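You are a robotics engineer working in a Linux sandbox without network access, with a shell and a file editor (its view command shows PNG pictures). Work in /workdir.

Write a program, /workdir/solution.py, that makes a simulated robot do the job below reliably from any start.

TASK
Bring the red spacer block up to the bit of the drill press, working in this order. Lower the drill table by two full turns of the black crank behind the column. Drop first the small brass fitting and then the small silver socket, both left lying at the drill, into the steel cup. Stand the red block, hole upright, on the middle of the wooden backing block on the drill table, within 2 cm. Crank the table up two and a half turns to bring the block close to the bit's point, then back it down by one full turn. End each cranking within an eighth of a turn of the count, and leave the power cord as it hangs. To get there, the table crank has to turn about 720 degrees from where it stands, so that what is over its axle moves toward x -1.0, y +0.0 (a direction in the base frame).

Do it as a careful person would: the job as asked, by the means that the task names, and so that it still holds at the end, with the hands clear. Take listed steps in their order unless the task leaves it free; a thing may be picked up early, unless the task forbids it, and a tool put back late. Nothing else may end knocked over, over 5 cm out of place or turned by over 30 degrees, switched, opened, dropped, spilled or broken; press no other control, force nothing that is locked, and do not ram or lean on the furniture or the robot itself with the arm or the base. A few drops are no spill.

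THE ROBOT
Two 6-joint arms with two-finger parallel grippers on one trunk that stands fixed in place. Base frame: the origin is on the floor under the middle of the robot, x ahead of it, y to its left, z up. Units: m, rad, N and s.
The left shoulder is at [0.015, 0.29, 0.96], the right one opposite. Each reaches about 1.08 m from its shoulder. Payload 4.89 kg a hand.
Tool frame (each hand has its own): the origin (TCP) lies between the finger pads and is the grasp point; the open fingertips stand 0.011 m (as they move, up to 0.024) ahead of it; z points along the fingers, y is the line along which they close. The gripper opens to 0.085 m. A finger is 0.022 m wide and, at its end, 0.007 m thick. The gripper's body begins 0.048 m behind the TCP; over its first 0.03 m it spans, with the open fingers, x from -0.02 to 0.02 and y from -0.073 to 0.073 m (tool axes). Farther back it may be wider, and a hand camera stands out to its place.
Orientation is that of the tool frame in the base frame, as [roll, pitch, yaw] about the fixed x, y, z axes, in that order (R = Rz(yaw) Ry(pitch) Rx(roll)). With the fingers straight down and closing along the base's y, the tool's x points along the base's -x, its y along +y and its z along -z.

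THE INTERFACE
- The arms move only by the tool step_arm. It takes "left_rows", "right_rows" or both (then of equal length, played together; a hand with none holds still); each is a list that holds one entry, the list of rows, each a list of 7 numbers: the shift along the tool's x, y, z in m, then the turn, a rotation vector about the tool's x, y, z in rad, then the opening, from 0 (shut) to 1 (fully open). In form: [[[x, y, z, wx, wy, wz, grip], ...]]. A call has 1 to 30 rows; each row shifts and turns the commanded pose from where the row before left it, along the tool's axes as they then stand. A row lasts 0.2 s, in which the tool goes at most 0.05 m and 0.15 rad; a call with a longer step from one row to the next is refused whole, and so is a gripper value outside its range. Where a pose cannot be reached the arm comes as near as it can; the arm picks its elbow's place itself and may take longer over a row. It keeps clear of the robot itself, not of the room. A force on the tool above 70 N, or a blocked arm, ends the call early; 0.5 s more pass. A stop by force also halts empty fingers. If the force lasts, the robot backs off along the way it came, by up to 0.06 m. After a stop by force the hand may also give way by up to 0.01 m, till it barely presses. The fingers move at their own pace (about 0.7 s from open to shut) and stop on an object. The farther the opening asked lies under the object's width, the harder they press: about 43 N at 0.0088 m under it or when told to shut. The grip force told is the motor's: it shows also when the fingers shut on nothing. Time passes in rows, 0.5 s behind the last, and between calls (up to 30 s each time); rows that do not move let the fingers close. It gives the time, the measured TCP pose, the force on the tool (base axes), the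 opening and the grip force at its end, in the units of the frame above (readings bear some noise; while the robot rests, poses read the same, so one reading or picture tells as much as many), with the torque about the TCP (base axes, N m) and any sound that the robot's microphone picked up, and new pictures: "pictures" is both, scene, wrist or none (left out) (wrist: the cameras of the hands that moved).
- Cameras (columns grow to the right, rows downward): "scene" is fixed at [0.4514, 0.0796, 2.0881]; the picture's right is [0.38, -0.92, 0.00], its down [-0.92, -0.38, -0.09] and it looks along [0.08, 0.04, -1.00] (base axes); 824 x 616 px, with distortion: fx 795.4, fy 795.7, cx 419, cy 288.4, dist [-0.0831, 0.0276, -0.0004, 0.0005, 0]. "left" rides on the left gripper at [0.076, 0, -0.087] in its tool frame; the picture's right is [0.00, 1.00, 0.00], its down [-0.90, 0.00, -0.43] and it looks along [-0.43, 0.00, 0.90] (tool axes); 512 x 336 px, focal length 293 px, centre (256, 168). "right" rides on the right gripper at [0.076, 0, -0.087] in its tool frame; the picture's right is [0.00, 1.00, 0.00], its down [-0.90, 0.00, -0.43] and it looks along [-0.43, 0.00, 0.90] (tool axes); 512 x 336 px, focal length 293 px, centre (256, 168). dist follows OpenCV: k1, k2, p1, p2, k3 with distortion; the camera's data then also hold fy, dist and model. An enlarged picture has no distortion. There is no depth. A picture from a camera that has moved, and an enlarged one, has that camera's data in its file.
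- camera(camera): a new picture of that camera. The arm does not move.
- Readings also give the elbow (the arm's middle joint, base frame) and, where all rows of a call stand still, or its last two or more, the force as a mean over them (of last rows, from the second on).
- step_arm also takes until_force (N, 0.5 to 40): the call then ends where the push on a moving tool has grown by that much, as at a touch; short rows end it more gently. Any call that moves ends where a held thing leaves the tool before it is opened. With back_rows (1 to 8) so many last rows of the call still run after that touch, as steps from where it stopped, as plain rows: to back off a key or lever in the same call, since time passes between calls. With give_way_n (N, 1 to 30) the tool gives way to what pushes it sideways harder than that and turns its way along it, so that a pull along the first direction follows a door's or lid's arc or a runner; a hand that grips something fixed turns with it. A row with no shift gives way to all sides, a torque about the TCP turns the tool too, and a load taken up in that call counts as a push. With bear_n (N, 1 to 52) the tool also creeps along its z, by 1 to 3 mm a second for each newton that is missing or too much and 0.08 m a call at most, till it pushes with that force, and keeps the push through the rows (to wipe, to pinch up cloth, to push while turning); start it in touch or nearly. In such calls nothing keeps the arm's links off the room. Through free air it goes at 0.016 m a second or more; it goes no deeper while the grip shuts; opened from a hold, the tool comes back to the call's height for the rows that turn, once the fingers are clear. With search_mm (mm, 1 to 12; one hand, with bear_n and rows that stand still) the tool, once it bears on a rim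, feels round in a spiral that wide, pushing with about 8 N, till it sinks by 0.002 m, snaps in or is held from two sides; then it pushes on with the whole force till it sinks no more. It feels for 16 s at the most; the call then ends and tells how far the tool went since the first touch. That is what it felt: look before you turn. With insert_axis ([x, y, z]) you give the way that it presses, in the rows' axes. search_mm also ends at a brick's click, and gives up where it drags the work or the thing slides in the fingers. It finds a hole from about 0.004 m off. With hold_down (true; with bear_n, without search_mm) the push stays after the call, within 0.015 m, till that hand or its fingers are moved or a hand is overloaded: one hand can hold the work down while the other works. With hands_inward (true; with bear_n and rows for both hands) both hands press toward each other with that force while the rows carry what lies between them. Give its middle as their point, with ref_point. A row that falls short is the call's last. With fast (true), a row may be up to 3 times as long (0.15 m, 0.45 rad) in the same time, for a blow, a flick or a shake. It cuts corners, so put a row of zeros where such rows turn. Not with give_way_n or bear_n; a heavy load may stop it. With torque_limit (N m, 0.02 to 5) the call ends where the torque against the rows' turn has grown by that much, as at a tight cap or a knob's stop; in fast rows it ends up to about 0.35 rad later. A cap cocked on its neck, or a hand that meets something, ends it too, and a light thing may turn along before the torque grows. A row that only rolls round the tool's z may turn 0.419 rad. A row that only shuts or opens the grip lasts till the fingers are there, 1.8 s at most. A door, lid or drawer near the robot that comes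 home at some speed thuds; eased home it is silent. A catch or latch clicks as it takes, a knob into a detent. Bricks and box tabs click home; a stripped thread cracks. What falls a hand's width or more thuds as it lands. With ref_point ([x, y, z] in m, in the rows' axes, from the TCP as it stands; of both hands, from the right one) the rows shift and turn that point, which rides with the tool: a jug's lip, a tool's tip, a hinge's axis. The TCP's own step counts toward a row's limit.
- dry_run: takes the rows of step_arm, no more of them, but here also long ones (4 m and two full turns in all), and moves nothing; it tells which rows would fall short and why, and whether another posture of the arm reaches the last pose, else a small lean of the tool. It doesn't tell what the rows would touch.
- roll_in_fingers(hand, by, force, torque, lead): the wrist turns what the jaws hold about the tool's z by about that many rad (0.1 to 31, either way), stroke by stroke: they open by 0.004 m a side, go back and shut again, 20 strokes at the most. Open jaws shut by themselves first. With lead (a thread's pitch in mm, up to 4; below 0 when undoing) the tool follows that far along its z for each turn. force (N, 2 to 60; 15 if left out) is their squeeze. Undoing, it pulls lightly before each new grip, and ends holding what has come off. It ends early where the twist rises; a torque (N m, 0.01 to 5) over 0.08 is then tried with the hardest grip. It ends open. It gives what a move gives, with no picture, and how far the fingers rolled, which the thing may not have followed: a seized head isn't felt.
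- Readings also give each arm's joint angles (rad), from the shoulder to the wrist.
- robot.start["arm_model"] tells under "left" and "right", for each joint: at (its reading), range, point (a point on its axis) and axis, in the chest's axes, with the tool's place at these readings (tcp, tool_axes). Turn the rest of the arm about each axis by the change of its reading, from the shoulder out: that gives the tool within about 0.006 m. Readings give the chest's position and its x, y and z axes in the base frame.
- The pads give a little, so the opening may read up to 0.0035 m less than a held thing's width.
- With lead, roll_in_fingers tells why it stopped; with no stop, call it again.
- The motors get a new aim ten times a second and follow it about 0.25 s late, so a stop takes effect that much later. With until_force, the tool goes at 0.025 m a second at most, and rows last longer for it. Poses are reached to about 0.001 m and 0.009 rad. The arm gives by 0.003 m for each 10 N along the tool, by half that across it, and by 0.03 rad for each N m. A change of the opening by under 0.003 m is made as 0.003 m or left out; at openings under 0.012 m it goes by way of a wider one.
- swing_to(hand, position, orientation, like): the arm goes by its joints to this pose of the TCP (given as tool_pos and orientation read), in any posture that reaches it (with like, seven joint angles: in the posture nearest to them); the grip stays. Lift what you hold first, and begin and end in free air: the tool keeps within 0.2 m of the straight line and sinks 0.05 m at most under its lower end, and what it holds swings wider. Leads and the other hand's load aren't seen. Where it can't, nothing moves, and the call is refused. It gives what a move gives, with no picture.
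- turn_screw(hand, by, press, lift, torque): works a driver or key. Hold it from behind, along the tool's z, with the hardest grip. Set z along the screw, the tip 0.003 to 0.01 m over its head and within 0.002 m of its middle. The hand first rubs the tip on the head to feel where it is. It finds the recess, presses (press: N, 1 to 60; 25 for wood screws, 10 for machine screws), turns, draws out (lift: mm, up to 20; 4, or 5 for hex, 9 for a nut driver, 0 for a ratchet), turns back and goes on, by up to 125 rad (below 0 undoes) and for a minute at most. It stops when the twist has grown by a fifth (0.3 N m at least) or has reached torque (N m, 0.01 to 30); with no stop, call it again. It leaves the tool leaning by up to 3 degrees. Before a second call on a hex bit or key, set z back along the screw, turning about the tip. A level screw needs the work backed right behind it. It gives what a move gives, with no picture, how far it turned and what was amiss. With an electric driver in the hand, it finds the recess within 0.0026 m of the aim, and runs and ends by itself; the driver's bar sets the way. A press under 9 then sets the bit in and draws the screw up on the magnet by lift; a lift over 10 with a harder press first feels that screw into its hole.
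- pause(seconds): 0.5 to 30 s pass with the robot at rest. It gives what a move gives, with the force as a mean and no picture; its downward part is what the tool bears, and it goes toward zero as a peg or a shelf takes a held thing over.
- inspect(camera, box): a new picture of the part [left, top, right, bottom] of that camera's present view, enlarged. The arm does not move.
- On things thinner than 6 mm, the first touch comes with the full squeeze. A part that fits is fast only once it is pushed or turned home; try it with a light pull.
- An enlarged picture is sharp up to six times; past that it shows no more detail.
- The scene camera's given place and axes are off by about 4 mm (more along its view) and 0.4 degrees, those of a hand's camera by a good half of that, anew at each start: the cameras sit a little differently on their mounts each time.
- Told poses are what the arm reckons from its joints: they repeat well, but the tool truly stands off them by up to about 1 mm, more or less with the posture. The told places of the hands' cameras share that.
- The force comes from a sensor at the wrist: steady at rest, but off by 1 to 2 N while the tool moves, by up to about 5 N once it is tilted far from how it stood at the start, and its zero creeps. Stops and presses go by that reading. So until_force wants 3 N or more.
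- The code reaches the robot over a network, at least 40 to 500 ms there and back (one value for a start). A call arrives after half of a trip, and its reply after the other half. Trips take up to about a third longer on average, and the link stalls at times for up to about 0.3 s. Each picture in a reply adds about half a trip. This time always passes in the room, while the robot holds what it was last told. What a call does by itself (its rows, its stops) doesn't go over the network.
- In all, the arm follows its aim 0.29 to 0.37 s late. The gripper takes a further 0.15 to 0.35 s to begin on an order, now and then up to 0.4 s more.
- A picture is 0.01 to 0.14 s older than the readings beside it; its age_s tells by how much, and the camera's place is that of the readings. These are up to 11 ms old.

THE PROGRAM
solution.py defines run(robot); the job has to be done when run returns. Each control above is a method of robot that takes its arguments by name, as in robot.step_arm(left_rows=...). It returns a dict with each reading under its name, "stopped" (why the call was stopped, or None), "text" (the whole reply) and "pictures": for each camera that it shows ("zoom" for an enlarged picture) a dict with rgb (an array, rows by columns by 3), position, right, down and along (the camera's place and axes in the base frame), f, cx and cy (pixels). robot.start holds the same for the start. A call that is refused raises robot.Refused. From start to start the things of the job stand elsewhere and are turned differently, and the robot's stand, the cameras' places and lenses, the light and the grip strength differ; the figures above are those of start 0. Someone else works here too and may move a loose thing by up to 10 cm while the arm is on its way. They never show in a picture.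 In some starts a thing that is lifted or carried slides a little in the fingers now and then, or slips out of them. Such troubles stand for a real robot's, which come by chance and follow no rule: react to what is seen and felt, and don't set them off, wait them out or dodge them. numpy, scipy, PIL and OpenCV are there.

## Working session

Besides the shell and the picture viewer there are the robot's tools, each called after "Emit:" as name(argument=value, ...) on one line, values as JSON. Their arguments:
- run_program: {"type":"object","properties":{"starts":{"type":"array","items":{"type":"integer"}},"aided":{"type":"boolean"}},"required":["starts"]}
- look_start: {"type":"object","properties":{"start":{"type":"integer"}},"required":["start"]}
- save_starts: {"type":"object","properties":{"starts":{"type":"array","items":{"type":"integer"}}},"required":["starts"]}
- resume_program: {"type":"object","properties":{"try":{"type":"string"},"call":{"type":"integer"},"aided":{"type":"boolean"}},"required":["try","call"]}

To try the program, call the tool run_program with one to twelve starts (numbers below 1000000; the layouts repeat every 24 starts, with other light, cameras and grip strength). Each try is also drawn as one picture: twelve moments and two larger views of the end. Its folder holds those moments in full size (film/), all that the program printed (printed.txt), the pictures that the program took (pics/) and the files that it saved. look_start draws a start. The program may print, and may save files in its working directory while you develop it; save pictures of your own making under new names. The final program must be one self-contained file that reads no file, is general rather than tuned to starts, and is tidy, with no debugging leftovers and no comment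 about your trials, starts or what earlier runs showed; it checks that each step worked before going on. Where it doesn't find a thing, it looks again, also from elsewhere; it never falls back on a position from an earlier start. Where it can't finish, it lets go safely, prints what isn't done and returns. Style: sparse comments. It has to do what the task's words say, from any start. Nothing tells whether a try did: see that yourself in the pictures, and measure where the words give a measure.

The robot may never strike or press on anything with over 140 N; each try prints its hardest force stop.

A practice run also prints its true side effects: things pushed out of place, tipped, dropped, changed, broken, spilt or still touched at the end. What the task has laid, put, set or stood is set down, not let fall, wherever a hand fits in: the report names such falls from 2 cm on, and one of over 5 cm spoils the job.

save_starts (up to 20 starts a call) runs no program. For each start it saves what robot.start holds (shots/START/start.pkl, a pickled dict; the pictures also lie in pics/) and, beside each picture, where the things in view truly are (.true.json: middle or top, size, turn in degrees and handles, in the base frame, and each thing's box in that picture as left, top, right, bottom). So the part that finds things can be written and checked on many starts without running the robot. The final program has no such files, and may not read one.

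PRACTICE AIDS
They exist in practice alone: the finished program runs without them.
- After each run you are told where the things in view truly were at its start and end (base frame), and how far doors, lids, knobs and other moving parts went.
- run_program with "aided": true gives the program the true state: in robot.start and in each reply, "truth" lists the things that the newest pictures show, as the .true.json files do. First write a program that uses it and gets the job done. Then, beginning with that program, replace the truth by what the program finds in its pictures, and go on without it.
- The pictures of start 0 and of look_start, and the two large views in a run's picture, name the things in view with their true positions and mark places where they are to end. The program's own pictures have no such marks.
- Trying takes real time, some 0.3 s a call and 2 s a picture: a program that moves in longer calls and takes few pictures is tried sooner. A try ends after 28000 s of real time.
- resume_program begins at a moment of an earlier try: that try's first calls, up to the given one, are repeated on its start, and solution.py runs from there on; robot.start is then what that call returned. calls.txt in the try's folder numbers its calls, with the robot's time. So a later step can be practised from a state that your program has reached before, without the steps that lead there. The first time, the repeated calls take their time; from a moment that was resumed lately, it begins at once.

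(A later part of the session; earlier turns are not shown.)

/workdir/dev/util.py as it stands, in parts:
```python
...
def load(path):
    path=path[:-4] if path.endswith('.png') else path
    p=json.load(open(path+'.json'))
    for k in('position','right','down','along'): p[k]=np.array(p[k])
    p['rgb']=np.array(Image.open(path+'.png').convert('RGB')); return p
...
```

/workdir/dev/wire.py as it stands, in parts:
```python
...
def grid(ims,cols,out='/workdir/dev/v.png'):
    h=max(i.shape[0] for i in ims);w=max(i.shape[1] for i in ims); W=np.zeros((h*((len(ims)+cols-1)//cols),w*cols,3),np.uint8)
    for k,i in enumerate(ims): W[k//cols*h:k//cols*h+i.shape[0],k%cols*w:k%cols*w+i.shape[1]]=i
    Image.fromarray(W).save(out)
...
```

```bash
cd /workdir; cat src/45_crank.py src/46_views.py src/50_pictures.py src/70_job.py
```

```text
@dataclass
class Strokes:
    """How a hand works the crank: it turns with the fixed handle, lets go, swings back and grips again."""
    hand: Hand
    lean: float
    low: float
    high: float

    def poses(self, angles, pitches, back=0.0):
        angles, pitches = np.broadcast_arrays(np.atleast_1d(angles), pitches)
        axes = turn_about(1, pitches) @ attitude(-self.lean, 0.0, -np.pi / 2)
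        return self.hand.site.handle(angles) - (0.005 + back) * axes[:, :, 2], axes


def plan_strokes(mover, first, last):
    """The arm, lean and range of pitch with the most room over the whole cranking."""
    angles = np.linspace(first, last, int(abs(last - first) / rad(25)) + 2)
    pitches = rad(np.arange(-30, 91, 7.5))
    options = []
    for hand, lean in itertools.product(mover.hands(0.04, skip=('handle',)), rad([0, 10, 20])):
        strokes = Strokes(hand, lean, 0.0, 0.0)
        q = hand.joints(*strokes.poses(np.tile(angles, len(pitches)), pitches.repeat(len(angles))))
        rooms = hand.room_at(q).reshape(len(pitches), -1).min(1)
        ease = np.nan_to_num(np.abs(np.sin(q[:, 4]))).reshape(len(pitches), -1).min(1)
        ends = hand.joints(*strokes.poses(np.tile([first, last], len(pitches)), pitches.repeat(2), CRANK_STAND_OFF))
        rooms = np.minimum(rooms, replace(hand, width=FULL_OPEN).room_at(ends).reshape(-1, 2).min(1))
        for steps in (4, 6, 8):
            for k in range(len(pitches) - steps):
                room, free = rooms[k:k + steps + 1].min(), ease[k:k + steps + 1].min()
                score = min(room, 0.018) + 0.02 * min(free, 0.45) + 0.0008 * steps - 0.005 * abs(lean - rad(10))
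                options.append((score - 0.001 * abs(pitches[k]), room,
                                Strokes(hand, lean, pitches[k], pitches[k + steps])))
    _, room, strokes = max(options, key=lambda option: option[0])
    if room < 0.005:
        raise Failure('no arm can work the crank')
    return strokes


def find_view(mover, target, heading, elevation, distance, margin=0.025, taken=()):
    """The hand and state nearest to the wished one whose camera has the target clear of the fingers."""
    states = states_grid(heading + rad(np.arange(-60, 61, 10)), elevation + rad(np.arange(-20, 21, 5)))
    ranges = np.repeat(distance + np.array([-0.03, 0, 0.03, 0.06, 0.1]), len(states))
    states = np.tile(states, (5, 1))
    sights = poses_of(states)[1][:, :, 2]
    costs = (np.abs(states[:, 3] - heading) + 1.5 * np.abs(states[:, 4] - elevation) + 5 * np.abs(ranges - distance)
             + 0.25 * (states[:, 5] > 0))
    for sight in taken:
        costs += 5 * np.maximum(0.5 - length(sights - sight), 0)
    states[:, 4] -= (CAMERA_PITCH - rad(6)) * np.cos(states[:, 5])
    states[:, :3] = target - ranges[:, None] * sights - poses_of(states)[1] @ CAMERA_AT
    options = []
    for hand in mover.hands(FULL_OPEN):
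        order = np.argsort(costs)
        order = order[~np.isnan(hand.joints(*poses_of(states[order]))[:, 0])]
        for part in np.array_split(order, len(order) // 100 + 1):
            free = part[hand.room(states[part]) > margin] if len(part) else []
            if len(free):
                options.append((costs[free[0]] + 0.3 * mover.switch_cost(hand), hand, states[free[0]], sights[free[0]]))
                break
    return min(options, key=lambda option: option[0])[1:] if options else None


def blur(image, sigma):
    return cv2.GaussianBlur(image, (0, 0), sigma)


def sample(image, uv):
    """The image at pixel places of any shape; nan outside it."""
    points = np.ascontiguousarray(uv, np.float32).reshape(-1, 2)
    rows = np.pad(points, ((0, -len(points) % 512), (0, 0))).reshape(-1, 512, 2)
    values = cv2.remap(image, rows, None, cv2.INTER_LINEAR, borderValue=(np.nan,) * 4)
    return values.reshape(-1, *image.shape[2:])[:len(points)].reshape(uv.shape[:-1] + image.shape[2:])


def corners(low, high):
    return np.array(list(itertools.product(*zip(low, high))), float)


def wood_box(level):
    half = np.array(SIZES['wood']) * (0.5, 0.5, 0)
    return UP * (TABLE_TOP + level) - half, UP * (WOOD_TOP + level) + half


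def outline(low, high, eye, spacing=0.008):
    """Points on the outline of a box as seen from `eye`, and the edges' directions."""
    points, directions = [], []
    for axis, sides in itertools.product(range(3), itertools.product((0, 1), repeat=2)):
        others = [k for k in range(3) if k != axis]
        facing = [eye[k] > high[k] if side else eye[k] < low[k] for k, side in zip(others, sides)]
        if facing[0] != facing[1]:
            along = np.arange(low[axis] + spacing / 2, high[axis] - spacing / 4, spacing)
            edge = np.outer(along, np.eye(3)[axis])
            edge[:, others] = [(low, high)[side][k] for k, side in zip(others, sides)]
            points.append(edge)
            directions.append(np.tile(np.eye(3)[axis], (len(edge), 1)))
    return np.concatenate(points), np.concatenate(directions)


class View:
    """A picture and its camera, which `settle` places in the drill's frame."""

    def __init__(self, picture, camera, level, arm=None):
        rgb = picture['rgb']
        self.camera, self.level = camera, level
        self.f, self.middle = picture['f'], np.array([picture['cx'], picture['cy']])
        if 'dist' in picture:
            lenses = [np.array([[self.f, 0, self.middle[0]], [0, fy, self.middle[1]], [0, 0, 1]])
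                      for fy in (picture['fy'], self.f)]
            rgb = cv2.undistort(rgb, lenses[0], np.array(picture['dist'], float), None, lenses[1])
        self.rgb = blur(rgb.astype(np.float32), 0.6)
        self.log = np.log(self.rgb + 10)
        self.yellow = self.rgb[..., :2].min(-1) - self.rgb[..., 2]
        self.told = np.array(picture['position']), np.array([picture[k] for k in ('right', 'down', 'along')]).T
        self.eye, self.axes = self.told
        self.fingers = np.zeros(rgb.shape[:2], bool)
        if arm is not None:
            balls = gripper_balls(arm.width)
            balls = balls[balls[:, 2] > -0.09]
            self.fingers = self.ball_mask(arm.pose[0] + balls[:, :3] @ arm.pose[1].T, balls[:, 3] + 0.0025)
        self.marks = None

    def settle(self, site, mount):
        position, axes = self.told
        self.eye = site.from_base(position + axes @ mount[:3])
        self.axes = site.axes.T @ axes @ Rotation.from_rotvec(mount[3:]).as_matrix()

    def depth(self, p):
        return np.maximum((p - self.eye) @ self.axes[:, 2], 0.01)

    def project(self, p):
        return self.middle + self.f * ((p - self.eye) @ self.axes[:, :2]) / self.depth(p)[..., None]

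    def normals(self, p, directions):
        step = self.project(p + 0.001 * directions) - self.project(p)
        return step[..., ::-1] * (1, -1) / (length(step)[..., None] + 1e-9)

    def on_plane(self, uv, z):
        ray = self.axes @ np.r_[(uv - self.middle) / self.f, 1]
        return self.eye + ray * (z - self.eye[2]) / ray[2]

    def ball_mask(self, centres, radii):
        mask = np.zeros(self.rgb.shape[:2], np.uint8)
        for uv, depth, radius in zip(self.project(centres), self.depth(centres), radii):
            if depth > 0.03:
                cv2.circle(mask, uv.round().astype(int).tolist(), int(self.f * radius / depth + 1), 1, -1)
        return mask > 0

    def hull_mask(self, points, grow=0):
        """Where a convex body shows, widened by `grow` pixels."""
        ahead = (points - self.eye) @ self.axes[:, 2] - 0.015
        front, back = points[ahead > 0], points[ahead <= 0]
        shares = ahead[ahead > 0, None] / (ahead[ahead > 0, None] - ahead[ahead <= 0])
        cuts = front[:, None] + shares[..., None] * (back - front[:, None])
        mask = np.zeros(self.rgb.shape[:2], np.uint8)
        if len(front):
            uv = self.project(np.concatenate([front, cuts.reshape(-1, 3)]))
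            cv2.fillConvexPoly(mask, cv2.convexHull((8 * uv).round().astype(np.int32)), 1, shift=3)
        disc = cv2.getStructuringElement(cv2.MORPH_ELLIPSE, (2 * abs(grow) + 1,) * 2)
        return (cv2.dilate if grow > 0 else cv2.erode)(mask, disc) > 0

    def wood_outline(self, level):
        """Points on the backing block's outline, their pixels and the outward normals there."""
        low, high = wood_box(level)
        points, directions = outline(low, high, self.eye)
        uv, normals = self.project(points), self.normals(points, directions)
        outward = np.sign(((uv - self.project((low + high) / 2)) * normals).sum(-1))
        return points, uv, normals * outward[:, None]

    def mark_wood(self, reach):
        """Find the outline within `reach` pixels of where it is expected; gives the share that was found."""
        points, uv, normals = self.wood_outline(self.level)
        steps = np.arange(-reach - 3, reach + 3.1, 0.5)
        lines = uv[:, None] + steps[:, None] * normals[:, None]
        signal = np.where(self.fingers, np.nan, self.yellow + 0.3 * self.rgb[..., 1]).astype(np.float32)
        profile = sample(signal, lines)
        fall = ndimage.gaussian_filter1d(-np.gradient(profile, axis=1), 1.5, axis=1, mode='nearest')
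        fall = np.nan_to_num(fall)[:, 6:-6]
        best = fall.argmax(1)
        strength = fall.max(1)
        peak = np.clip(fall - 0.5 * strength[:, None], 0, None) * (np.abs(np.arange(fall.shape[1]) - best[:, None]) < 4)
        offsets = peak @ steps[6:-6] / (peak.sum(1) + 1e-9)
        good = (strength > max(0.3 * np.percentile(strength, 75), 1.0)) & (np.abs(offsets) < reach - 0.5)
        self.marks = points[good], (uv + offsets[:, None] * normals)[good], normals[good]
        return good.mean()

    def misfits(self):
        """Distances (m) of the marks from the outline."""
        points, uv, normals = self.marks
        return ((self.project(points) - uv) * normals).sum(-1) * self.depth(points) / self.f


def find_wood(view):
    """(quality, xy, yaw) of the backing block in the overhead picture, in the base frame."""
    yellow = blur(view.yellow, 2.0)
    red = view.rgb[..., 0] > 2 * view.rgb[..., 1:].max(-1) + 10
    near_red = ndimage.distance_transform_edt(~ndimage.binary_opening(red, iterations=3)) < 150
    top = np.percentile(yellow[near_red], 97) if near_red.any() else np.inf
    labels, count = ndimage.label(yellow > 0.65 * top)
    sizes = ndimage.sum(near_red, labels, np.arange(1, count + 1))
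    shifts = np.stack(np.meshgrid(*[np.arange(-60, 61, 3)] * 2), -1).reshape(-1, 1, 2)
    signal = np.clip(yellow / top, 0.3, 0.75).astype(np.float32) / 0.45
    best = 0.0, None, None
    for label in np.argsort(-sizes)[:2] + 1:
        middle = np.array(ndimage.center_of_mass(labels == label))[::-1]
        view.eye, view.axes = view.told
        xy = view.on_plane(middle, WOOD_TOP)[:2]
        for yaw in np.arctan2(xy[1], xy[0]) + rad(np.arange(-90, 90, 3)):
            site = Site(xy, yaw)
            view.settle(site, np.zeros(6))
            points, uv, normals = view.wood_outline(0.0)
            weights = np.where(points[:, 0] > 0.075, 0.3, 1.0)
            steps = np.nan_to_num(sample(signal, uv + shifts - 4 * normals) - sample(signal, uv + shifts + 4 * normals))
            scores = steps @ weights / weights.sum()
            if scores.max() > best[0]:
                found = site.to_base(view.on_plane(middle + shifts[scores.argmax(), 0], WOOD_TOP))
                best = scores.max(), found[:2], yaw
    return best


class Calibration:
    """Fits the drill's place and the errors of the cameras' mounts to the marks in all pictures."""

    CAMERAS = ('scene', 'left', 'right')
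    SPREADS = np.array([[0.004] * 3 + [0.005] * 3] + [[0.0016] * 3 + [0.0028] * 3] * 2)

    def __init__(self, site):
        self.site, self.views, self.mounts = site, [], np.zeros((3, 6))

    def settle(self, view):
        view.settle(self.site, self.mounts[self.CAMERAS.index(view.camera)])

    def solve(self, softness):
        def residuals(x):
            self.site.place(x[:2], x[2])
            self.mounts = x[3:].reshape(3, 6)
            parts = [(self.mounts / self.SPREADS).ravel()]
            for view in self.views:
                self.settle(view)
                misfits = view.misfits() / softness
                parts.append(np.sign(misfits) * np.sqrt(np.log1p(misfits ** 2)) * softness / 0.0012)
            return np.concatenate(parts)

        start = np.r_[self.site.origin[:2], self.site.yaw, self.mounts.ravel()]
        residuals(optimize.least_squares(residuals, start, x_scale=0.002, diff_step=None, max_nfev=12).x)

    def add(self, view, reaches):
        """Take a picture into the fit, unless the backing block doesn't show well in it."""
        before = self.site.origin[:2], self.site.yaw, self.mounts
        self.views.append(view)
        for reach in reaches:
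            self.settle(view)
            share = view.mark_wood(reach)
            self.solve(reach * 0.0002)
        if share * np.mean(np.abs(view.misfits()) < 0.0025 if share else 0) > 0.35:
            return True
        self.views.pop()
        self.site.place(*before[:2])
        self.mounts = before[2]
        for kept in [*self.views, view]:
            self.settle(kept)
        return False


class Job:
    def __init__(self, robot):
        self.mover = Mover(robot)
        self.eyes = Eyes(self.mover)

    @property
    def site(self):
        return self.mover.site

    def work_crank(self, goal):
        mover, site = self.mover, self.site
        strokes = plan_strokes(mover, site.crank, goal)
        arm = strokes.hand.arm
        pitch = strokes.high if goal < site.crank else strokes.low
        position, axes = strokes.poses(site.crank, pitch, CRANK_STAND_OFF)
        mover.reach(replace(strokes.hand, width=FULL_OPEN), position[0], axes[0])
        self.eyes.find_crank(arm)
        count = int(np.ceil(abs(goal - site.crank) / (strokes.high - strokes.low) - 0.05))
        step = (goal - site.crank) / count
        shares = np.linspace(0, 1, int(abs(step) / 0.115) + 2)[1:]
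        shares = np.r_[shares, 1, 1]
        shut, loose = 2 * HANDLE_RADIUS - 0.01, 2 * HANDLE_RADIUS + 0.012
        mover.grip(arm, 0.05)
        mover.glide(arm, *strokes.poses(site.crank, pitch), until_force=15)
        mover.grip(arm, shut)
        for k in range(count):
            if abs(arm.width - 2 * HANDLE_RADIUS) > 0.004:
                raise Blocked('the crank handle is not in the hand')
            position, axes = strokes.poses(site.crank + step * shares, pitch + step * shares)
            mover.play(arm, site.to_base(position), site.axes @ axes, [shut] * (len(shares) - 1) + [loose], held=True)
            site.crank += step
            if k < count - 1:
                position, axes = strokes.poses(site.crank, pitch + step * (1 - shares))
                mover.play(arm, site.to_base(position), site.axes @ axes, [loose] * (len(shares) - 1) + [shut])
        mover.grip(arm, 0.05)
        mover.glide(arm, *strokes.poses(site.crank, pitch + step, CRANK_STAND_OFF))
        mover.grip(arm, FULL_OPEN)
        self.eyes.find_crank(arm)

    def take(self, name, find_goal):
        mover = self.mover
        pick, route, state = plan_transfer(mover, name, find_goal)
        arm = pick.hand.arm
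        position, axes = poses_of(pick.entry)
        mover.reach(pick.hand, position[0], axes[0])
        self.eyes.confirm(arm, name)
        mover.slide(arm, [pick.entry, pick.state], until_force=8)
        width = mover.grip(arm, pick.span - 0.012)
        mover.slide(arm, [pick.state, *route])
        self.eyes.confirm(arm, 'cup')
        print(name, arm.name, np.degrees(pick.state[3:]).round(), width, arm.width)
        return pick, route, state

    def drop_in_cup(self, name):
        mover = self.mover
        pick, route, state = self.take(name, find_drop)
        arm = pick.hand.arm
        mover.slide(arm, [route[-1], state], until_force=8)
        mover.grip(arm, pick.span + 0.008)
        del self.site.things[name]
        mover.slide(arm, [state, route[-1]])
        self.eyes.confirm(arm, 'cup')

    def stand_block(self):
        mover = self.mover
        pick, route, state = self.take('block', find_stand)
        arm = pick.hand.arm
        print('set down', mover.set_down(arm, route[-1], 0.018))
        mover.grip(arm, pick.hand.width)
        self.eyes.confirm(arm, 'block')
        self.site.things['block'] = Thing('block', np.zeros(2), state[3])
        mover.slide(arm, [state, best_way_out(pick.hand, state, STAND_OFF)[1]])
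        self.eyes.confirm(arm, 'block')

    def set_cup_aside(self):
        mover = self.mover
        pick, path, goal = plan_cup_move(mover)
        arm = pick.hand.arm
        position, axes = poses_of(pick.entry)
        mover.reach(pick.hand, position[0], axes[0])
        self.eyes.confirm(arm, 'cup')
        mover.slide(arm, [pick.entry, pick.state], until_force=8)
        print('cup width', mover.grip(arm, pick.span - 0.012), arm.force)
        mover.glide(arm, *path, pace=0.006, until_force=12)
        self.eyes.confirm(arm, 'cup')
        state = np.r_[path[0][-1], pick.state[3:]]
        mover.set_down(arm, state, 0.008)
        mover.grip(arm, FULL_OPEN)
        self.site.things['cup'].xy = goal
        mover.slide(arm, [state, best_way_out(pick.hand, state, STAND_OFF + 0.02)[1]])

    def run(self):
        self.eyes.find_drill()
        self.eyes.survey()
        self.work_crank(self.site.crank - 2 * TURN)
        self.eyes.survey()
        if length(self.site.things['cup'].xy) < 0.042:
            self.set_cup_aside()
            self.eyes.survey()
        for name in ('fitting', 'socket'):
            self.drop_in_cup(name)
            self.eyes.survey()
        self.stand_block()
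        self.eyes.survey()
        self.work_crank(self.site.crank + 2.5 * TURN)
        self.work_crank(self.site.crank - TURN)


def run(robot):
    Job(robot).run()
```

```bash
cd /workdir; cat dev/aided.py dev/v1.py dev/lib.py dev/util.py dev/wire.py dev/mont.py dev/build.sh dev/t5.py dev/t7.py
```

```text
import pickle, time, traceback
NAMES = {'brass union': 'fitting', 'oil cup': 'cup', 'socket': 'socket', 'spacer block': 'block'}
LOG = []


class Eyes:
    def __init__(self, mover):
        self.mover = mover
        self.T = {}
        self.n = 0
        self.eat(mover.robot.start, 'start', None)

    def eat(self, reply, label, arm):
        for t in reply.get('truth') or []:
            old = self.T.get(t['name'])
            if old and t['name'] in NAMES and length(np.subtract(old['centre'], t['centre'])[:2]) > 0.003 and (t['name'] == 'oil cup' or label != 'confirm cup'):
                print('  moved', t['name'], np.subtract(t['centre'], old['centre']).round(3), t['tilt'], label, self.n)
            self.T[t['name']] = t
        s = self.mover.site
        for k, p in reply['pictures'].items():
            LOG.append(dict(label=label, camera=k, picture=dict(p), truth=dict(self.T), seen=[t['name'] for t in reply.get('truth') or []],
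                            crank=s.crank if s else 0.0, pose=arm.pose if arm else None, width=arm.width if arm else None,
                            arm=arm.name if arm else None, clock=reply.get('clock')))

    def shoot(self, arm, label, box=None):
        r = self.mover.robot
        self.eat(r.inspect(camera=arm.name, box=box) if box else r.camera(camera=arm.name), label, arm)

    def find_drill(self):
        w = self.T['wooden backing block']
        self.mover.site = Site(w['centre'][:2], rad(w['yaw'] - 90))

    def update(self):
        s = self.mover.site
        for n, k in NAMES.items():
            t = self.T[n]
            xy = s.from_base(np.array(t['centre']))[:2]
            if k != 'cup' and length(xy - s.from_base(np.array(self.T['oil cup']['centre']))[:2]) < 0.03:
                s.things.pop(k, None)
                continue
            s.things[k] = Thing(k, xy, rad(t['yaw']) - s.yaw, WOOD_TOP if abs(xy[0]) < 0.08 and abs(xy[1]) < 0.105 else TABLE_TOP)
        s.surveyed = True

    def survey(self):
        m, taken = self.mover, []
        for h in (70, 20, -25):
            hand, state, sight = find_view(m, np.array([0, 0, WOOD_TOP + m.site.level + 0.01]), rad(h), rad(48), 0.28, taken=taken)
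            taken.append(sight)
            p, a = poses_of(state)
            m.reach(hand, p[0], a[0])
            self.shoot(hand.arm, 'survey')
            if self.n == 1:
                p = LOG[-1]['picture']
                c = (np.array(self.T['brass union']['centre']) - p['position']) @ np.array([p['right'], p['down'], p['along']]).T
                u, v = np.clip(c[:2] / c[2] * p['f'] + (p['cx'], p['cy']), (64, 42), (448, 294)).astype(int).tolist()
                self.shoot(hand.arm, 'zoom', [u - 64, v - 42, u + 64, v + 42])
        self.n += 1
        self.update()

    def find_crank(self, arm):
        self.shoot(arm, 'crank')

    def confirm(self, arm, name):
        self.shoot(arm, 'confirm ' + name)


ERR = []
_note = Mover.note
def note(self, reply):
    _note(self, reply)
    ERR.append([np.r_[a.pose[0] - a.aim[0], Rotation.from_matrix(a.pose[1] @ a.aim[1].T).as_rotvec(), a.force, bool(reply['stopped'])] for a in self.arms])
    TEXT.append((dict((k, v) for k, v in reply.items() if k not in ('pictures', 'truth')), [a.aim for a in self.arms]))
TEXT = []
Mover.note = note


def run(robot):
    try:
        Job(robot).run()
    except Exception:
        print(' | '.join(l.strip()[-60:] for l in traceback.format_exc().splitlines() if 'File' in l)[-200:], traceback.format_exc().splitlines()[-1][:200])
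    np.save('err.npy', np.array(ERR))
    pickle.dump(TEXT, open('text.pkl', 'wb'))
    pickle.dump(LOG, open('log.pkl', 'wb'))
exec(open('/workdir/dev/lib.py').read())
import sys,os,re
from types import SimpleNamespace as NS
def runs(pat): return [d for d in sorted(glob.glob('/workdir/runs/'+pat)) if os.path.exists(d+'/log.pkl')]
def true_site(L):
    w=[l['truth'] for l in L if 'wooden backing block' in l['truth']][0]['wooden backing block']
    s=int(re.search(r'start(\d+)',D)[1])%24; t=truth_of(s)['wooden backing block']
    return Site(t['centre'][:2],rad(t['yaw']-90))
def view_of(l): return View(l['picture'],l['arm'] or l['camera'],LEAD*l['crank']/TURN,NS(pose=l['pose'],width=l['width']) if l['arm'] else None)
def err(s,t): return np.r_[(s.origin-t.origin)[:2]*1000,np.degrees(wrap(s.yaw-t.yaw))].round(1)
if __name__=='__main__':
  for D in runs(sys.argv[1]):
    L=pickle.load(open(D+'/log.pkl','rb')); T=true_site(L); t0=time.time()
    v=view_of([l for l in L if l['camera']=='scene'][0]); q,xy,yaw=find_wood(v); s=Site(xy,yaw); o=['%.2f'%q,err(s,T)]
    C=Calibration(s); o+=[C.add(v,(8,4)),err(s,T),'|']
    for k,l in enumerate([l for l in L if l['label']=='survey'][:6]):
        v=view_of(l); ok=C.add(v,(25,8,3) if k==0 else (8,3))
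        if k in(0,2,5) or not ok: o+=[l['arm'][0],'' if ok else 'BAD',err(s,T),'%.2f'%(1000*np.median(np.abs(v.misfits())))]
    print(D[-12:],*o,'%.0fs'%(time.time()-t0))
import glob,pickle,json,numpy as np,time
np.set_printoptions(precision=4,suppress=True,linewidth=170)
exec(compile(''.join(open(f).read() for f in sorted(glob.glob('/workdir/src/*.py'))),'/workdir/dev/_all.py','exec'))
open('/workdir/dev/_all.py','w').write(''.join(open(f).read() for f in sorted(glob.glob('/workdir/src/*.py'))))
NAMES={'brass union':'fitting','oil cup':'cup','socket':'socket','spacer block':'block'}
def start_of(i): return pickle.load(open(f'/workdir/shots/{i}/start.pkl','rb'))
def truth_of(i):
    T={}
    for c in ['scene','left','right']:
        for t in json.load(open(f'/workdir/shots/{i}/pics/000_{c}.true.json'))['things']: T.setdefault(t['name'],t)
    return T
def site_of(i):
    T=truth_of(i); w=T['wooden backing block']; s=Site(w['centre'][:2],rad(w['yaw']-90))
    for n,k in NAMES.items():
        t=T[n]; s.things[k]=Thing(k,s.from_base(np.array(t['centre']))[:2],rad(t['yaw'])-s.yaw,t['foot_top_z'][0])
    s.surveyed=True
    return s
import json,numpy as np,cv2,pickle
from PIL import Image
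np.set_printoptions(precision=4,suppress=True,linewidth=160)
def load(path):
    path=path[:-4] if path.endswith('.png') else path
    p=json.load(open(path+'.json'))
    for k in('position','right','down','along'): p[k]=np.array(p[k])
    p['rgb']=np.array(Image.open(path+'.png').convert('RGB')); return p
def Kmat(p): return np.array([[p['f'],0,p['cx']],[0,p.get('fy',p['f']),p['cy']],[0,0,1.]])
def proj(p,P):
    P=np.atleast_2d(P); c=(P-p['position'])@np.c_[p['right'],p['down'],p['along']]
    z=np.maximum(c[:,2],1e-3); x,y=c[:,0]/z,c[:,1]/z
    if 'dist' in p:
        k1,k2,p1,p2,k3=p['dist']; r=np.minimum(x*x+y*y,1.0); g=1+k1*r+k2*r*r+k3*r**3
        x,y=x*g+2*p1*x*y+p2*(r+2*x*x),y*g+p1*(r+2*y*y)+2*p2*x*y
    return np.c_[p['f']*x+p['cx'],p.get('fy',p['f'])*y+p['cy']]
def ray(p,uv):
    n=cv2.undistortPoints(np.array(uv,float).reshape(-1,1,2),Kmat(p),np.array(p.get('dist',[0,0,0,0,0]),float)).reshape(-1,2)
    d=n[:,:1]*p['right']+n[:,1:]*p['down']+p['along']; return d/np.linalg.norm(d,axis=1)[:,None]
def hit(p,uv,ax,val):
    d=ray(p,uv); return p['position']+d*((val-p['position'][ax])/d[:,ax])[:,None]
def tri(obs):
    A=np.zeros((3,3));b=np.zeros(3)
    for p,uv in obs:
        d=ray(p,uv)[0]; M=np.eye(3)-np.outer(d,d); A+=M;b+=M@p['position']
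    X=np.linalg.solve(A,b); return X,[np.linalg.norm(proj(p,X)[0]-uv).round(1) for p,uv in obs]
import sys; sys.path.insert(0,'/workdir/dev')
from util import *
def box(lo,hi):
    c=np.array([[x,y,z] for x in(lo[0],hi[0]) for y in(lo[1],hi[1]) for z in(lo[2],hi[2])])
    return [np.linspace(c[i],c[j],12) for i in range(8) for j in range(i) if bin(i^j).count('1')==1]
def cyl(a,b,r,r2=None):
    a=np.array(a,float);b=np.array(b,float);r2=r if r2 is None else r2; z=(b-a)/np.linalg.norm(b-a); x=np.cross(z,[1,0.01,0.02]);x/=np.linalg.norm(x);y=np.cross(z,x)
    t=np.linspace(0,2*np.pi,25); c=np.cos(t)[:,None]*x+np.sin(t)[:,None]*y
    return [a+r*c,b+r2*c]+[np.linspace(a+r*c[k],b+r2*c[k],8) for k in (0,6,12,18)]
def draw(p,L,O,yaw=0,s=2,gamma=0.7,col=(255,0,255)):
    im=cv2.resize((255*(p['rgb']/255)**gamma).astype(np.uint8),None,fx=s,fy=s,interpolation=cv2.INTER_CUBIC)
    c,n=np.cos(yaw),np.sin(yaw); R=np.array([[c,-n,0],[n,c,0],[0,0,1]])
    for l in L:
        W=l@R.T+O; W=W[(W-p['position'])@p['along']>0.03]
        if len(W)<2: continue
        uv=proj(p,W)*s
        if np.abs(uv).max()<2e4: cv2.polylines(im,[(uv*16).astype(np.int32)],False,col,1,cv2.LINE_AA,4)
    return im
def grid(ims,cols,out='/workdir/dev/v.png'):
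    h=max(i.shape[0] for i in ims);w=max(i.shape[1] for i in ims); W=np.zeros((h*((len(ims)+cols-1)//cols),w*cols,3),np.uint8)
    for k,i in enumerate(ims): W[k//cols*h:k//cols*h+i.shape[0],k%cols*w:k%cols*w+i.shape[1]]=i
    Image.fromarray(W).save(out)
def model():
    L=box([-0.08,-0.105,1.093],[0.08,0.105,1.131])+box([-0.146,-0.141,1.055],[0.154,0.159,1.093])
    X=0.004
    L+=cyl([X,-0.001,1.171],[X,-0.001,1.3],0.005)+cyl([X,-0.001,1.29],[X,-0.001,1.325],0.012,0.025)+cyl([X,-0.001,1.325],[X,-0.001,1.37],0.025)
    L+=cyl([X,-0.001,1.39],[X,-0.001,1.41],0.04)+cyl([X,-0.001,1.41],[X,-0.001,1.6],0.06)
    L+=box([-0.075,-0.05,1.455],[0.083,0.275,1.69])+box([-0.04,-0.09,1.52],[0.05,0,1.68])+box([-0.12,-0.13,1.69],[0.13,0.5,1.85])
    L+=cyl([X,0.38,1.445],[X,0.38,1.69],0.08)+cyl([X,0.219,0.1],[X,0.219,1.46],0.04)+cyl([X,0.219,1.205],[X,0.219,1.238],0.05)+cyl([X,0.219,0.925],[X,0.219,1.085],0.06)
    L+=cyl([-0.016,0.25,1.07],[-0.016,0.319,1.07],0.018)+cyl([-0.016,0.325,0.99],[-0.016,0.40,0.99],0.0105)+cyl([-0.016,0.326,0.99],[-0.016,0.326,1.07],0.006)
    L+=[np.linspace([-1.5,0.65,0],[1,0.65,0],30)]
    return L
if __name__=='__main__':
    D='runs/003_start7/pics/'
    ims=[draw(load(D+n),model(),np.array([0.87,-0.04,0]),s=1.9) for n in ['002_right','005_right','008_right','011_left','012_left','014_left']]
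    grid(ims,2)
    ims=[draw(load(f'shots/{i}/pics/000_scene'),model(),np.array(o),y,s=1.2) for i,o,y in [(16,[0.502,0.94,0],np.pi/4),(23,[0.481,-0.538,0],-np.pi/4),(4,[0.77,-0.04,0],0),(0,[0.72,-0.04,0],0)]]
    grid(ims,2,'dev/v2.png')
import sys,glob
from PIL import Image,ImageDraw
def mont(files,out,cols=3,size=(640,420),gamma=0.7):
    rows=(len(files)+cols-1)//cols
    W=Image.new('RGB',(cols*size[0],rows*size[1]))
    for i,f in enumerate(files):
        im=Image.open(f).convert('RGB'); s=min(size[0]/im.width,size[1]/im.height)
        im=im.resize((int(im.width*s),int(im.height*s)),Image.LANCZOS).point(lambda v:255*(v/255)**gamma)
        ImageDraw.Draw(im).text((3,3),'/'.join(f.split('/')[-3::2]),fill=(255,255,0))
        W.paste(im,(i%cols*size[0],i//cols*size[1]))
    W.save(out)
if __name__=='__main__':
    cols=int(sys.argv[1]); w=int(sys.argv[2])
    mont(sys.argv[3:],'/workdir/dev/v.png',cols,(w,int(w*0.66)))
#!/bin/bash
cd /workdir; cat src/*.py "$@" > solution.py; python3 -c "import ast;ast.parse(open('/workdir/solution.py').read())" && wc -l solution.py
exec(open('/workdir/dev/lib.py').read())
import sys
class R: pass
Mover.FLIPS=eval(sys.argv[1])
def fmt(s): return '(%.3f %.3f %.3f h%.0f t%.0f %s)'%(*s[:3],*np.degrees(s[3:5]),'dn' if s[5] else 'up')
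for i in eval(sys.argv[2]):
    r=R(); r.start=start_of(i); m=Mover(r); m.site=site_of(i); m.site.crank=-2*TURN; m.active=m.arms[0]
    if i==22: m.site.things['cup'].xy=np.array([0.042,-0.046])
    line=[]
    for name,g in(('fitting',find_drop),('socket',find_drop),('block',find_stand)):
        t=time.time()
        try:
            pick,route,state=plan_transfer(m,name,g); h,mid=loaded(pick,name)
            print(i,name,pick.hand.arm.name,pick.hand.flip,'w%.3f/%.3f'%(pick.span,pick.hand.width),fmt(pick.state),'sc %.4f'%pick.score,'n',len(route),'rr %.3f'%h.room_through(route),fmt(state),'room %.3f'%replace(h,sink=SINK).room(state)[0],'%.1fs'%(time.time()-t))
        except Failure as e: print(i,'FAIL',e,'%.1fs'%(time.time()-t))
        del m.site.things[name]
exec(open('/workdir/dev/lib.py').read())
import sys
class R: pass
def fmt(s): return '(%.3f %.3f %.3f h%.0f t%.0f %s)'%(*s[:3],*np.degrees(s[3:5]),'dn' if s[5] else 'up')
for i in eval(sys.argv[1]):
    r=R(); r.start=start_of(i); m=Mover(r); m.site=site_of(i); m.active=m.arms[0]
    t=time.time(); o=[]
    for a,b in((0,-2),(-2,0.5),(0.5,-0.5)):
        s=plan_strokes(m,a*TURN,b*TURN); o.append('%s %.0f %.0f..%.0f'%(s.hand.arm.name,*np.degrees([s.lean,s.low,s.high])))
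    print(i,m.site.origin[:2],o,'%.1fs'%(time.time()-t))
    m.site.surveyed=False; m.site.things={'wood':m.site.things['wood']}; tk=[];o=[]
    for h in(-25,20,70):
        hand,st,sg=find_view(m,np.array([0,0,WOOD_TOP+0.01]),rad(h),rad(48),0.28,taken=tk); tk.append(sg); m.active=hand.arm
        o.append(hand.arm.name+fmt(st))
    print('    ',*o,'%.1fs'%(time.time()-t))
```

```bash
cd /workdir; cat > dev/show.py <<'EOF'
import sys,pickle; sys.path.insert(0,'/workdir/dev')
from wire import grid
import numpy as np,cv2
ims=[]
for a in sys.argv[3:]:
    d,lab,ks=a.split(':')
    L=[l for l in pickle.load(open(f'/workdir/runs/{d}/log.pkl','rb')) if l['label'].startswith(lab)]
    for k in ks.split(','):
        im=L[int(k)]['picture']['rgb']; s=float(sys.argv[2]); im=cv2.resize(im,None,fx=s,fy=s,interpolation=cv2.INTER_CUBIC)
        cv2.putText(im,f'{d} {L[int(k)]["label"]} {k}',(3,12),0,0.45,(255,255,0)); ims.append(im)
grid(ims,int(sys.argv[1]))
EOF
python3 dev/show.py 3 1.25 010_start100:survey:3,4,5 010_start101:survey:3,4,5 010_start107:survey:3,4,5 010_start22:survey:3,4,5
python3 - <<'EOF'
import pickle,glob
for d in sorted(glob.glob('/workdir/runs/0*/log.pkl')):
    L=pickle.load(open(d,'rb')); import collections
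    print(d.split('/')[-2],dict(collections.Counter(l['label'] for l in L)))
EOF
```

```text
006_start7 {'start': 3, 'survey': 15, 'zoom': 15, 'crank': 6, 'confirm fitting': 1, 'confirm cup': 5, 'confirm socket': 1, 'confirm block': 3}
007_start0 {'start': 3, 'survey': 15, 'crank': 6, 'zoom': 3, 'confirm fitting': 1, 'confirm cup': 5, 'confirm socket': 1, 'confirm block': 3}
007_start1 {'start': 3, 'survey': 1}
007_start10 {'start': 3, 'survey': 14, 'crank': 2, 'zoom': 3, 'confirm fitting': 1, 'confirm cup': 5, 'confirm socket': 1, 'confirm block': 3}
007_start16 {'start': 3, 'survey': 5, 'crank': 2, 'zoom': 2}
007_start18 {'start': 3, 'survey': 1}
007_start2 {'start': 3, 'survey': 15, 'crank': 3, 'zoom': 3, 'confirm fitting': 1, 'confirm cup': 5, 'confirm socket': 1, 'confirm block': 3}
007_start22 {'start': 3, 'survey': 18, 'crank': 3, 'zoom': 3, 'confirm cup': 7, 'confirm fitting': 1, 'confirm socket': 1, 'confirm block': 3}
007_start23 {'start': 3, 'survey': 15, 'crank': 3, 'zoom': 3, 'confirm fitting': 1, 'confirm cup': 5, 'confirm socket': 1, 'confirm block': 3}
007_start3 {'start': 3, 'survey': 6, 'crank': 2, 'zoom': 3, 'confirm fitting': 1}
007_start4 {'start': 3, 'survey': 2}
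007_start5 {'start': 3, 'survey': 6, 'crank': 2, 'zoom': 3}
007_start6 {'start': 3, 'survey': 6, 'crank': 2, 'zoom': 3}
008_start4 {'start': 3, 'survey': 2}
008_start6 {'start': 3, 'survey': 3, 'crank': 2}
009_start4 {'start': 3, 'survey': 2}
009_start6 {'start': 3, 'survey': 3, 'crank': 2}
010_start100 {'start': 3, 'survey': 15, 'crank': 6, 'zoom': 3, 'confirm fitting': 1, 'confirm cup': 5, 'confirm socket': 1, 'confirm block': 3}
010_start101 {'start': 3, 'survey': 2}
010_start104 {'start': 3, 'survey': 1}
010_start105 {'start': 3, 'survey': 5, 'crank': 2, 'zoom': 2}
010_start107 {'start': 3, 'survey': 15, 'crank': 6, 'zoom': 3, 'confirm fitting': 1, 'confirm cup': 5, 'confirm socket': 1, 'confirm block': 3}
010_start108 {'start': 3, 'survey': 5, 'crank': 2, 'zoom': 2}
010_start114 {'start': 3, 'survey': 1}
010_start125 {'start': 3, 'survey': 2}
010_start16 {'start': 3, 'survey': 3, 'crank': 2}
010_start22 {'start': 3, 'survey': 18, 'crank': 6, 'zoom': 3, 'confirm cup': 7, 'confirm fitting': 1, 'confirm socket': 1, 'confirm block': 3}
010_start23 {'start': 3, 'survey': 6, 'crank': 2, 'zoom': 3}
010_start3 {'start': 3, 'survey': 15, 'crank': 6, 'zoom': 3, 'confirm fitting': 1, 'confirm cup': 5, 'confirm socket': 1, 'confirm block': 3}
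011_start104 {'start': 3}
011_start125 {'start': 3}
011_start16 {'start': 3}Traceback (most recent call last):
  File "/workdir/dev/show.py", line 9, in <module>
    im=L[int(k)]['picture']['rgb']; s=float(sys.argv[2]); im=cv2.resize(im,None,fx=s,fy=s,interpolation=cv2.INTER_CUBIC)
       ~^^^^^^^^
IndexError: list index out of range
```

View /workdir/dev/v.png

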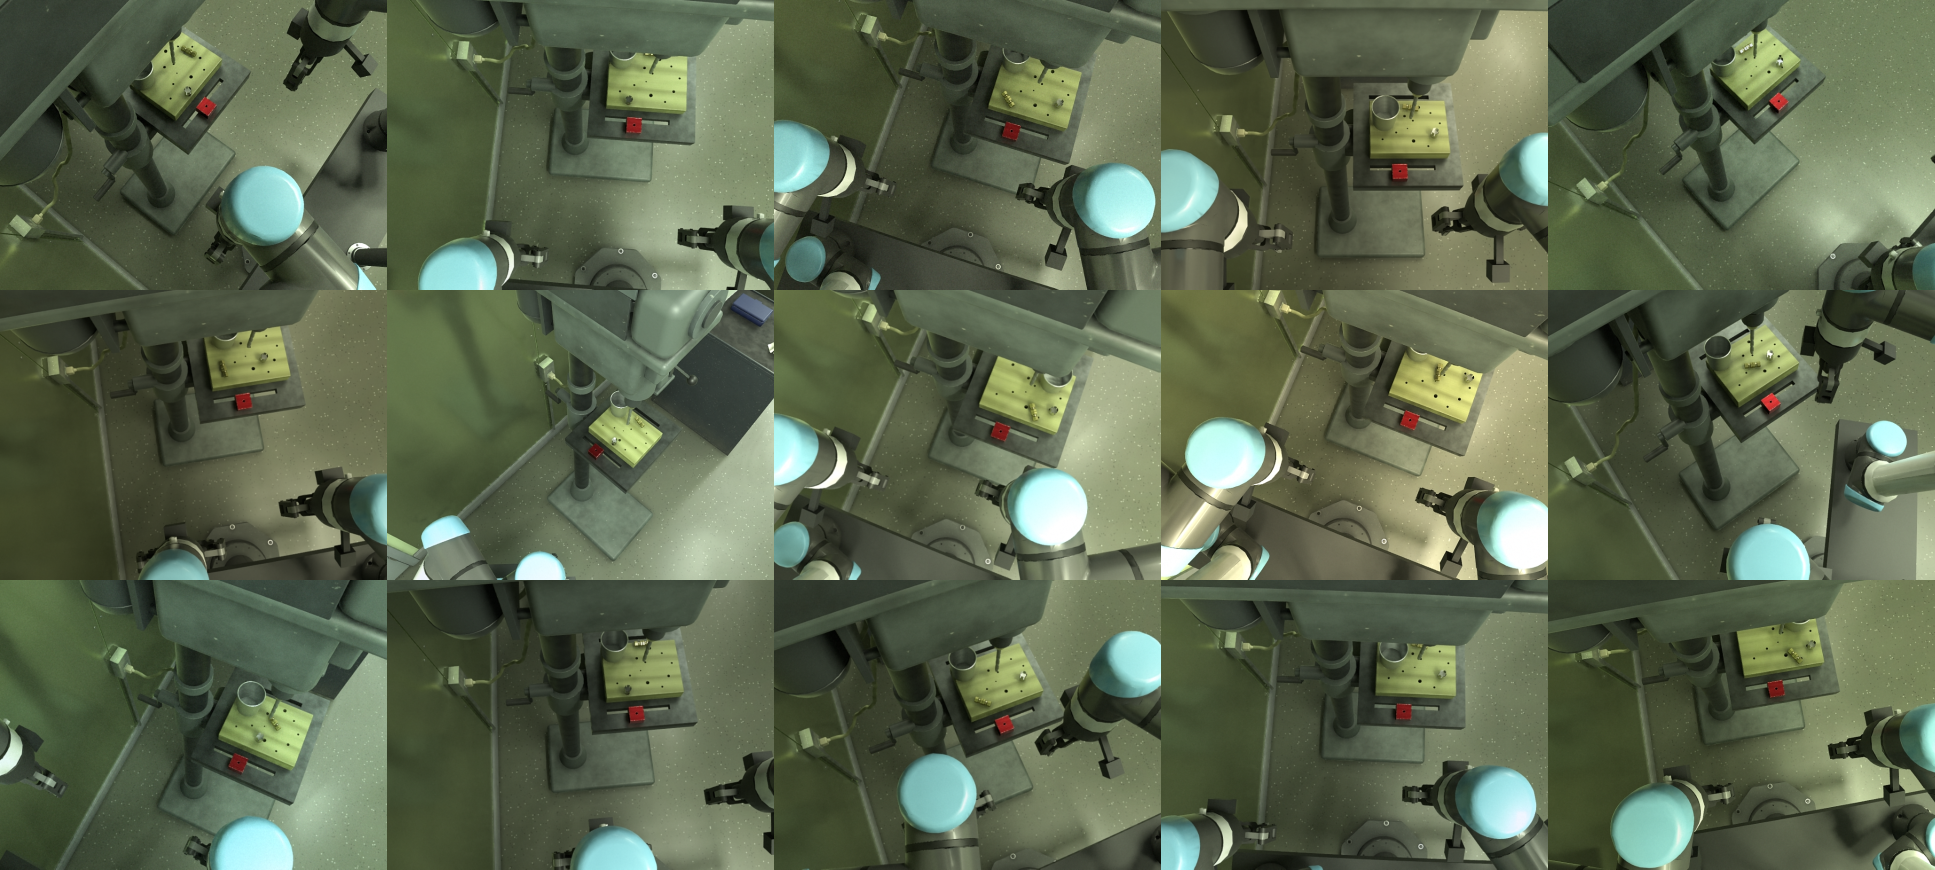

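```bash
cd /workdir; python3 dev/show.py 3 1.25 010_start100:survey:3,4,5 010_start3:survey:3,4,5 010_start107:survey:3,4,5 010_start22:survey:3,4,5
```

```text
(no output)
```

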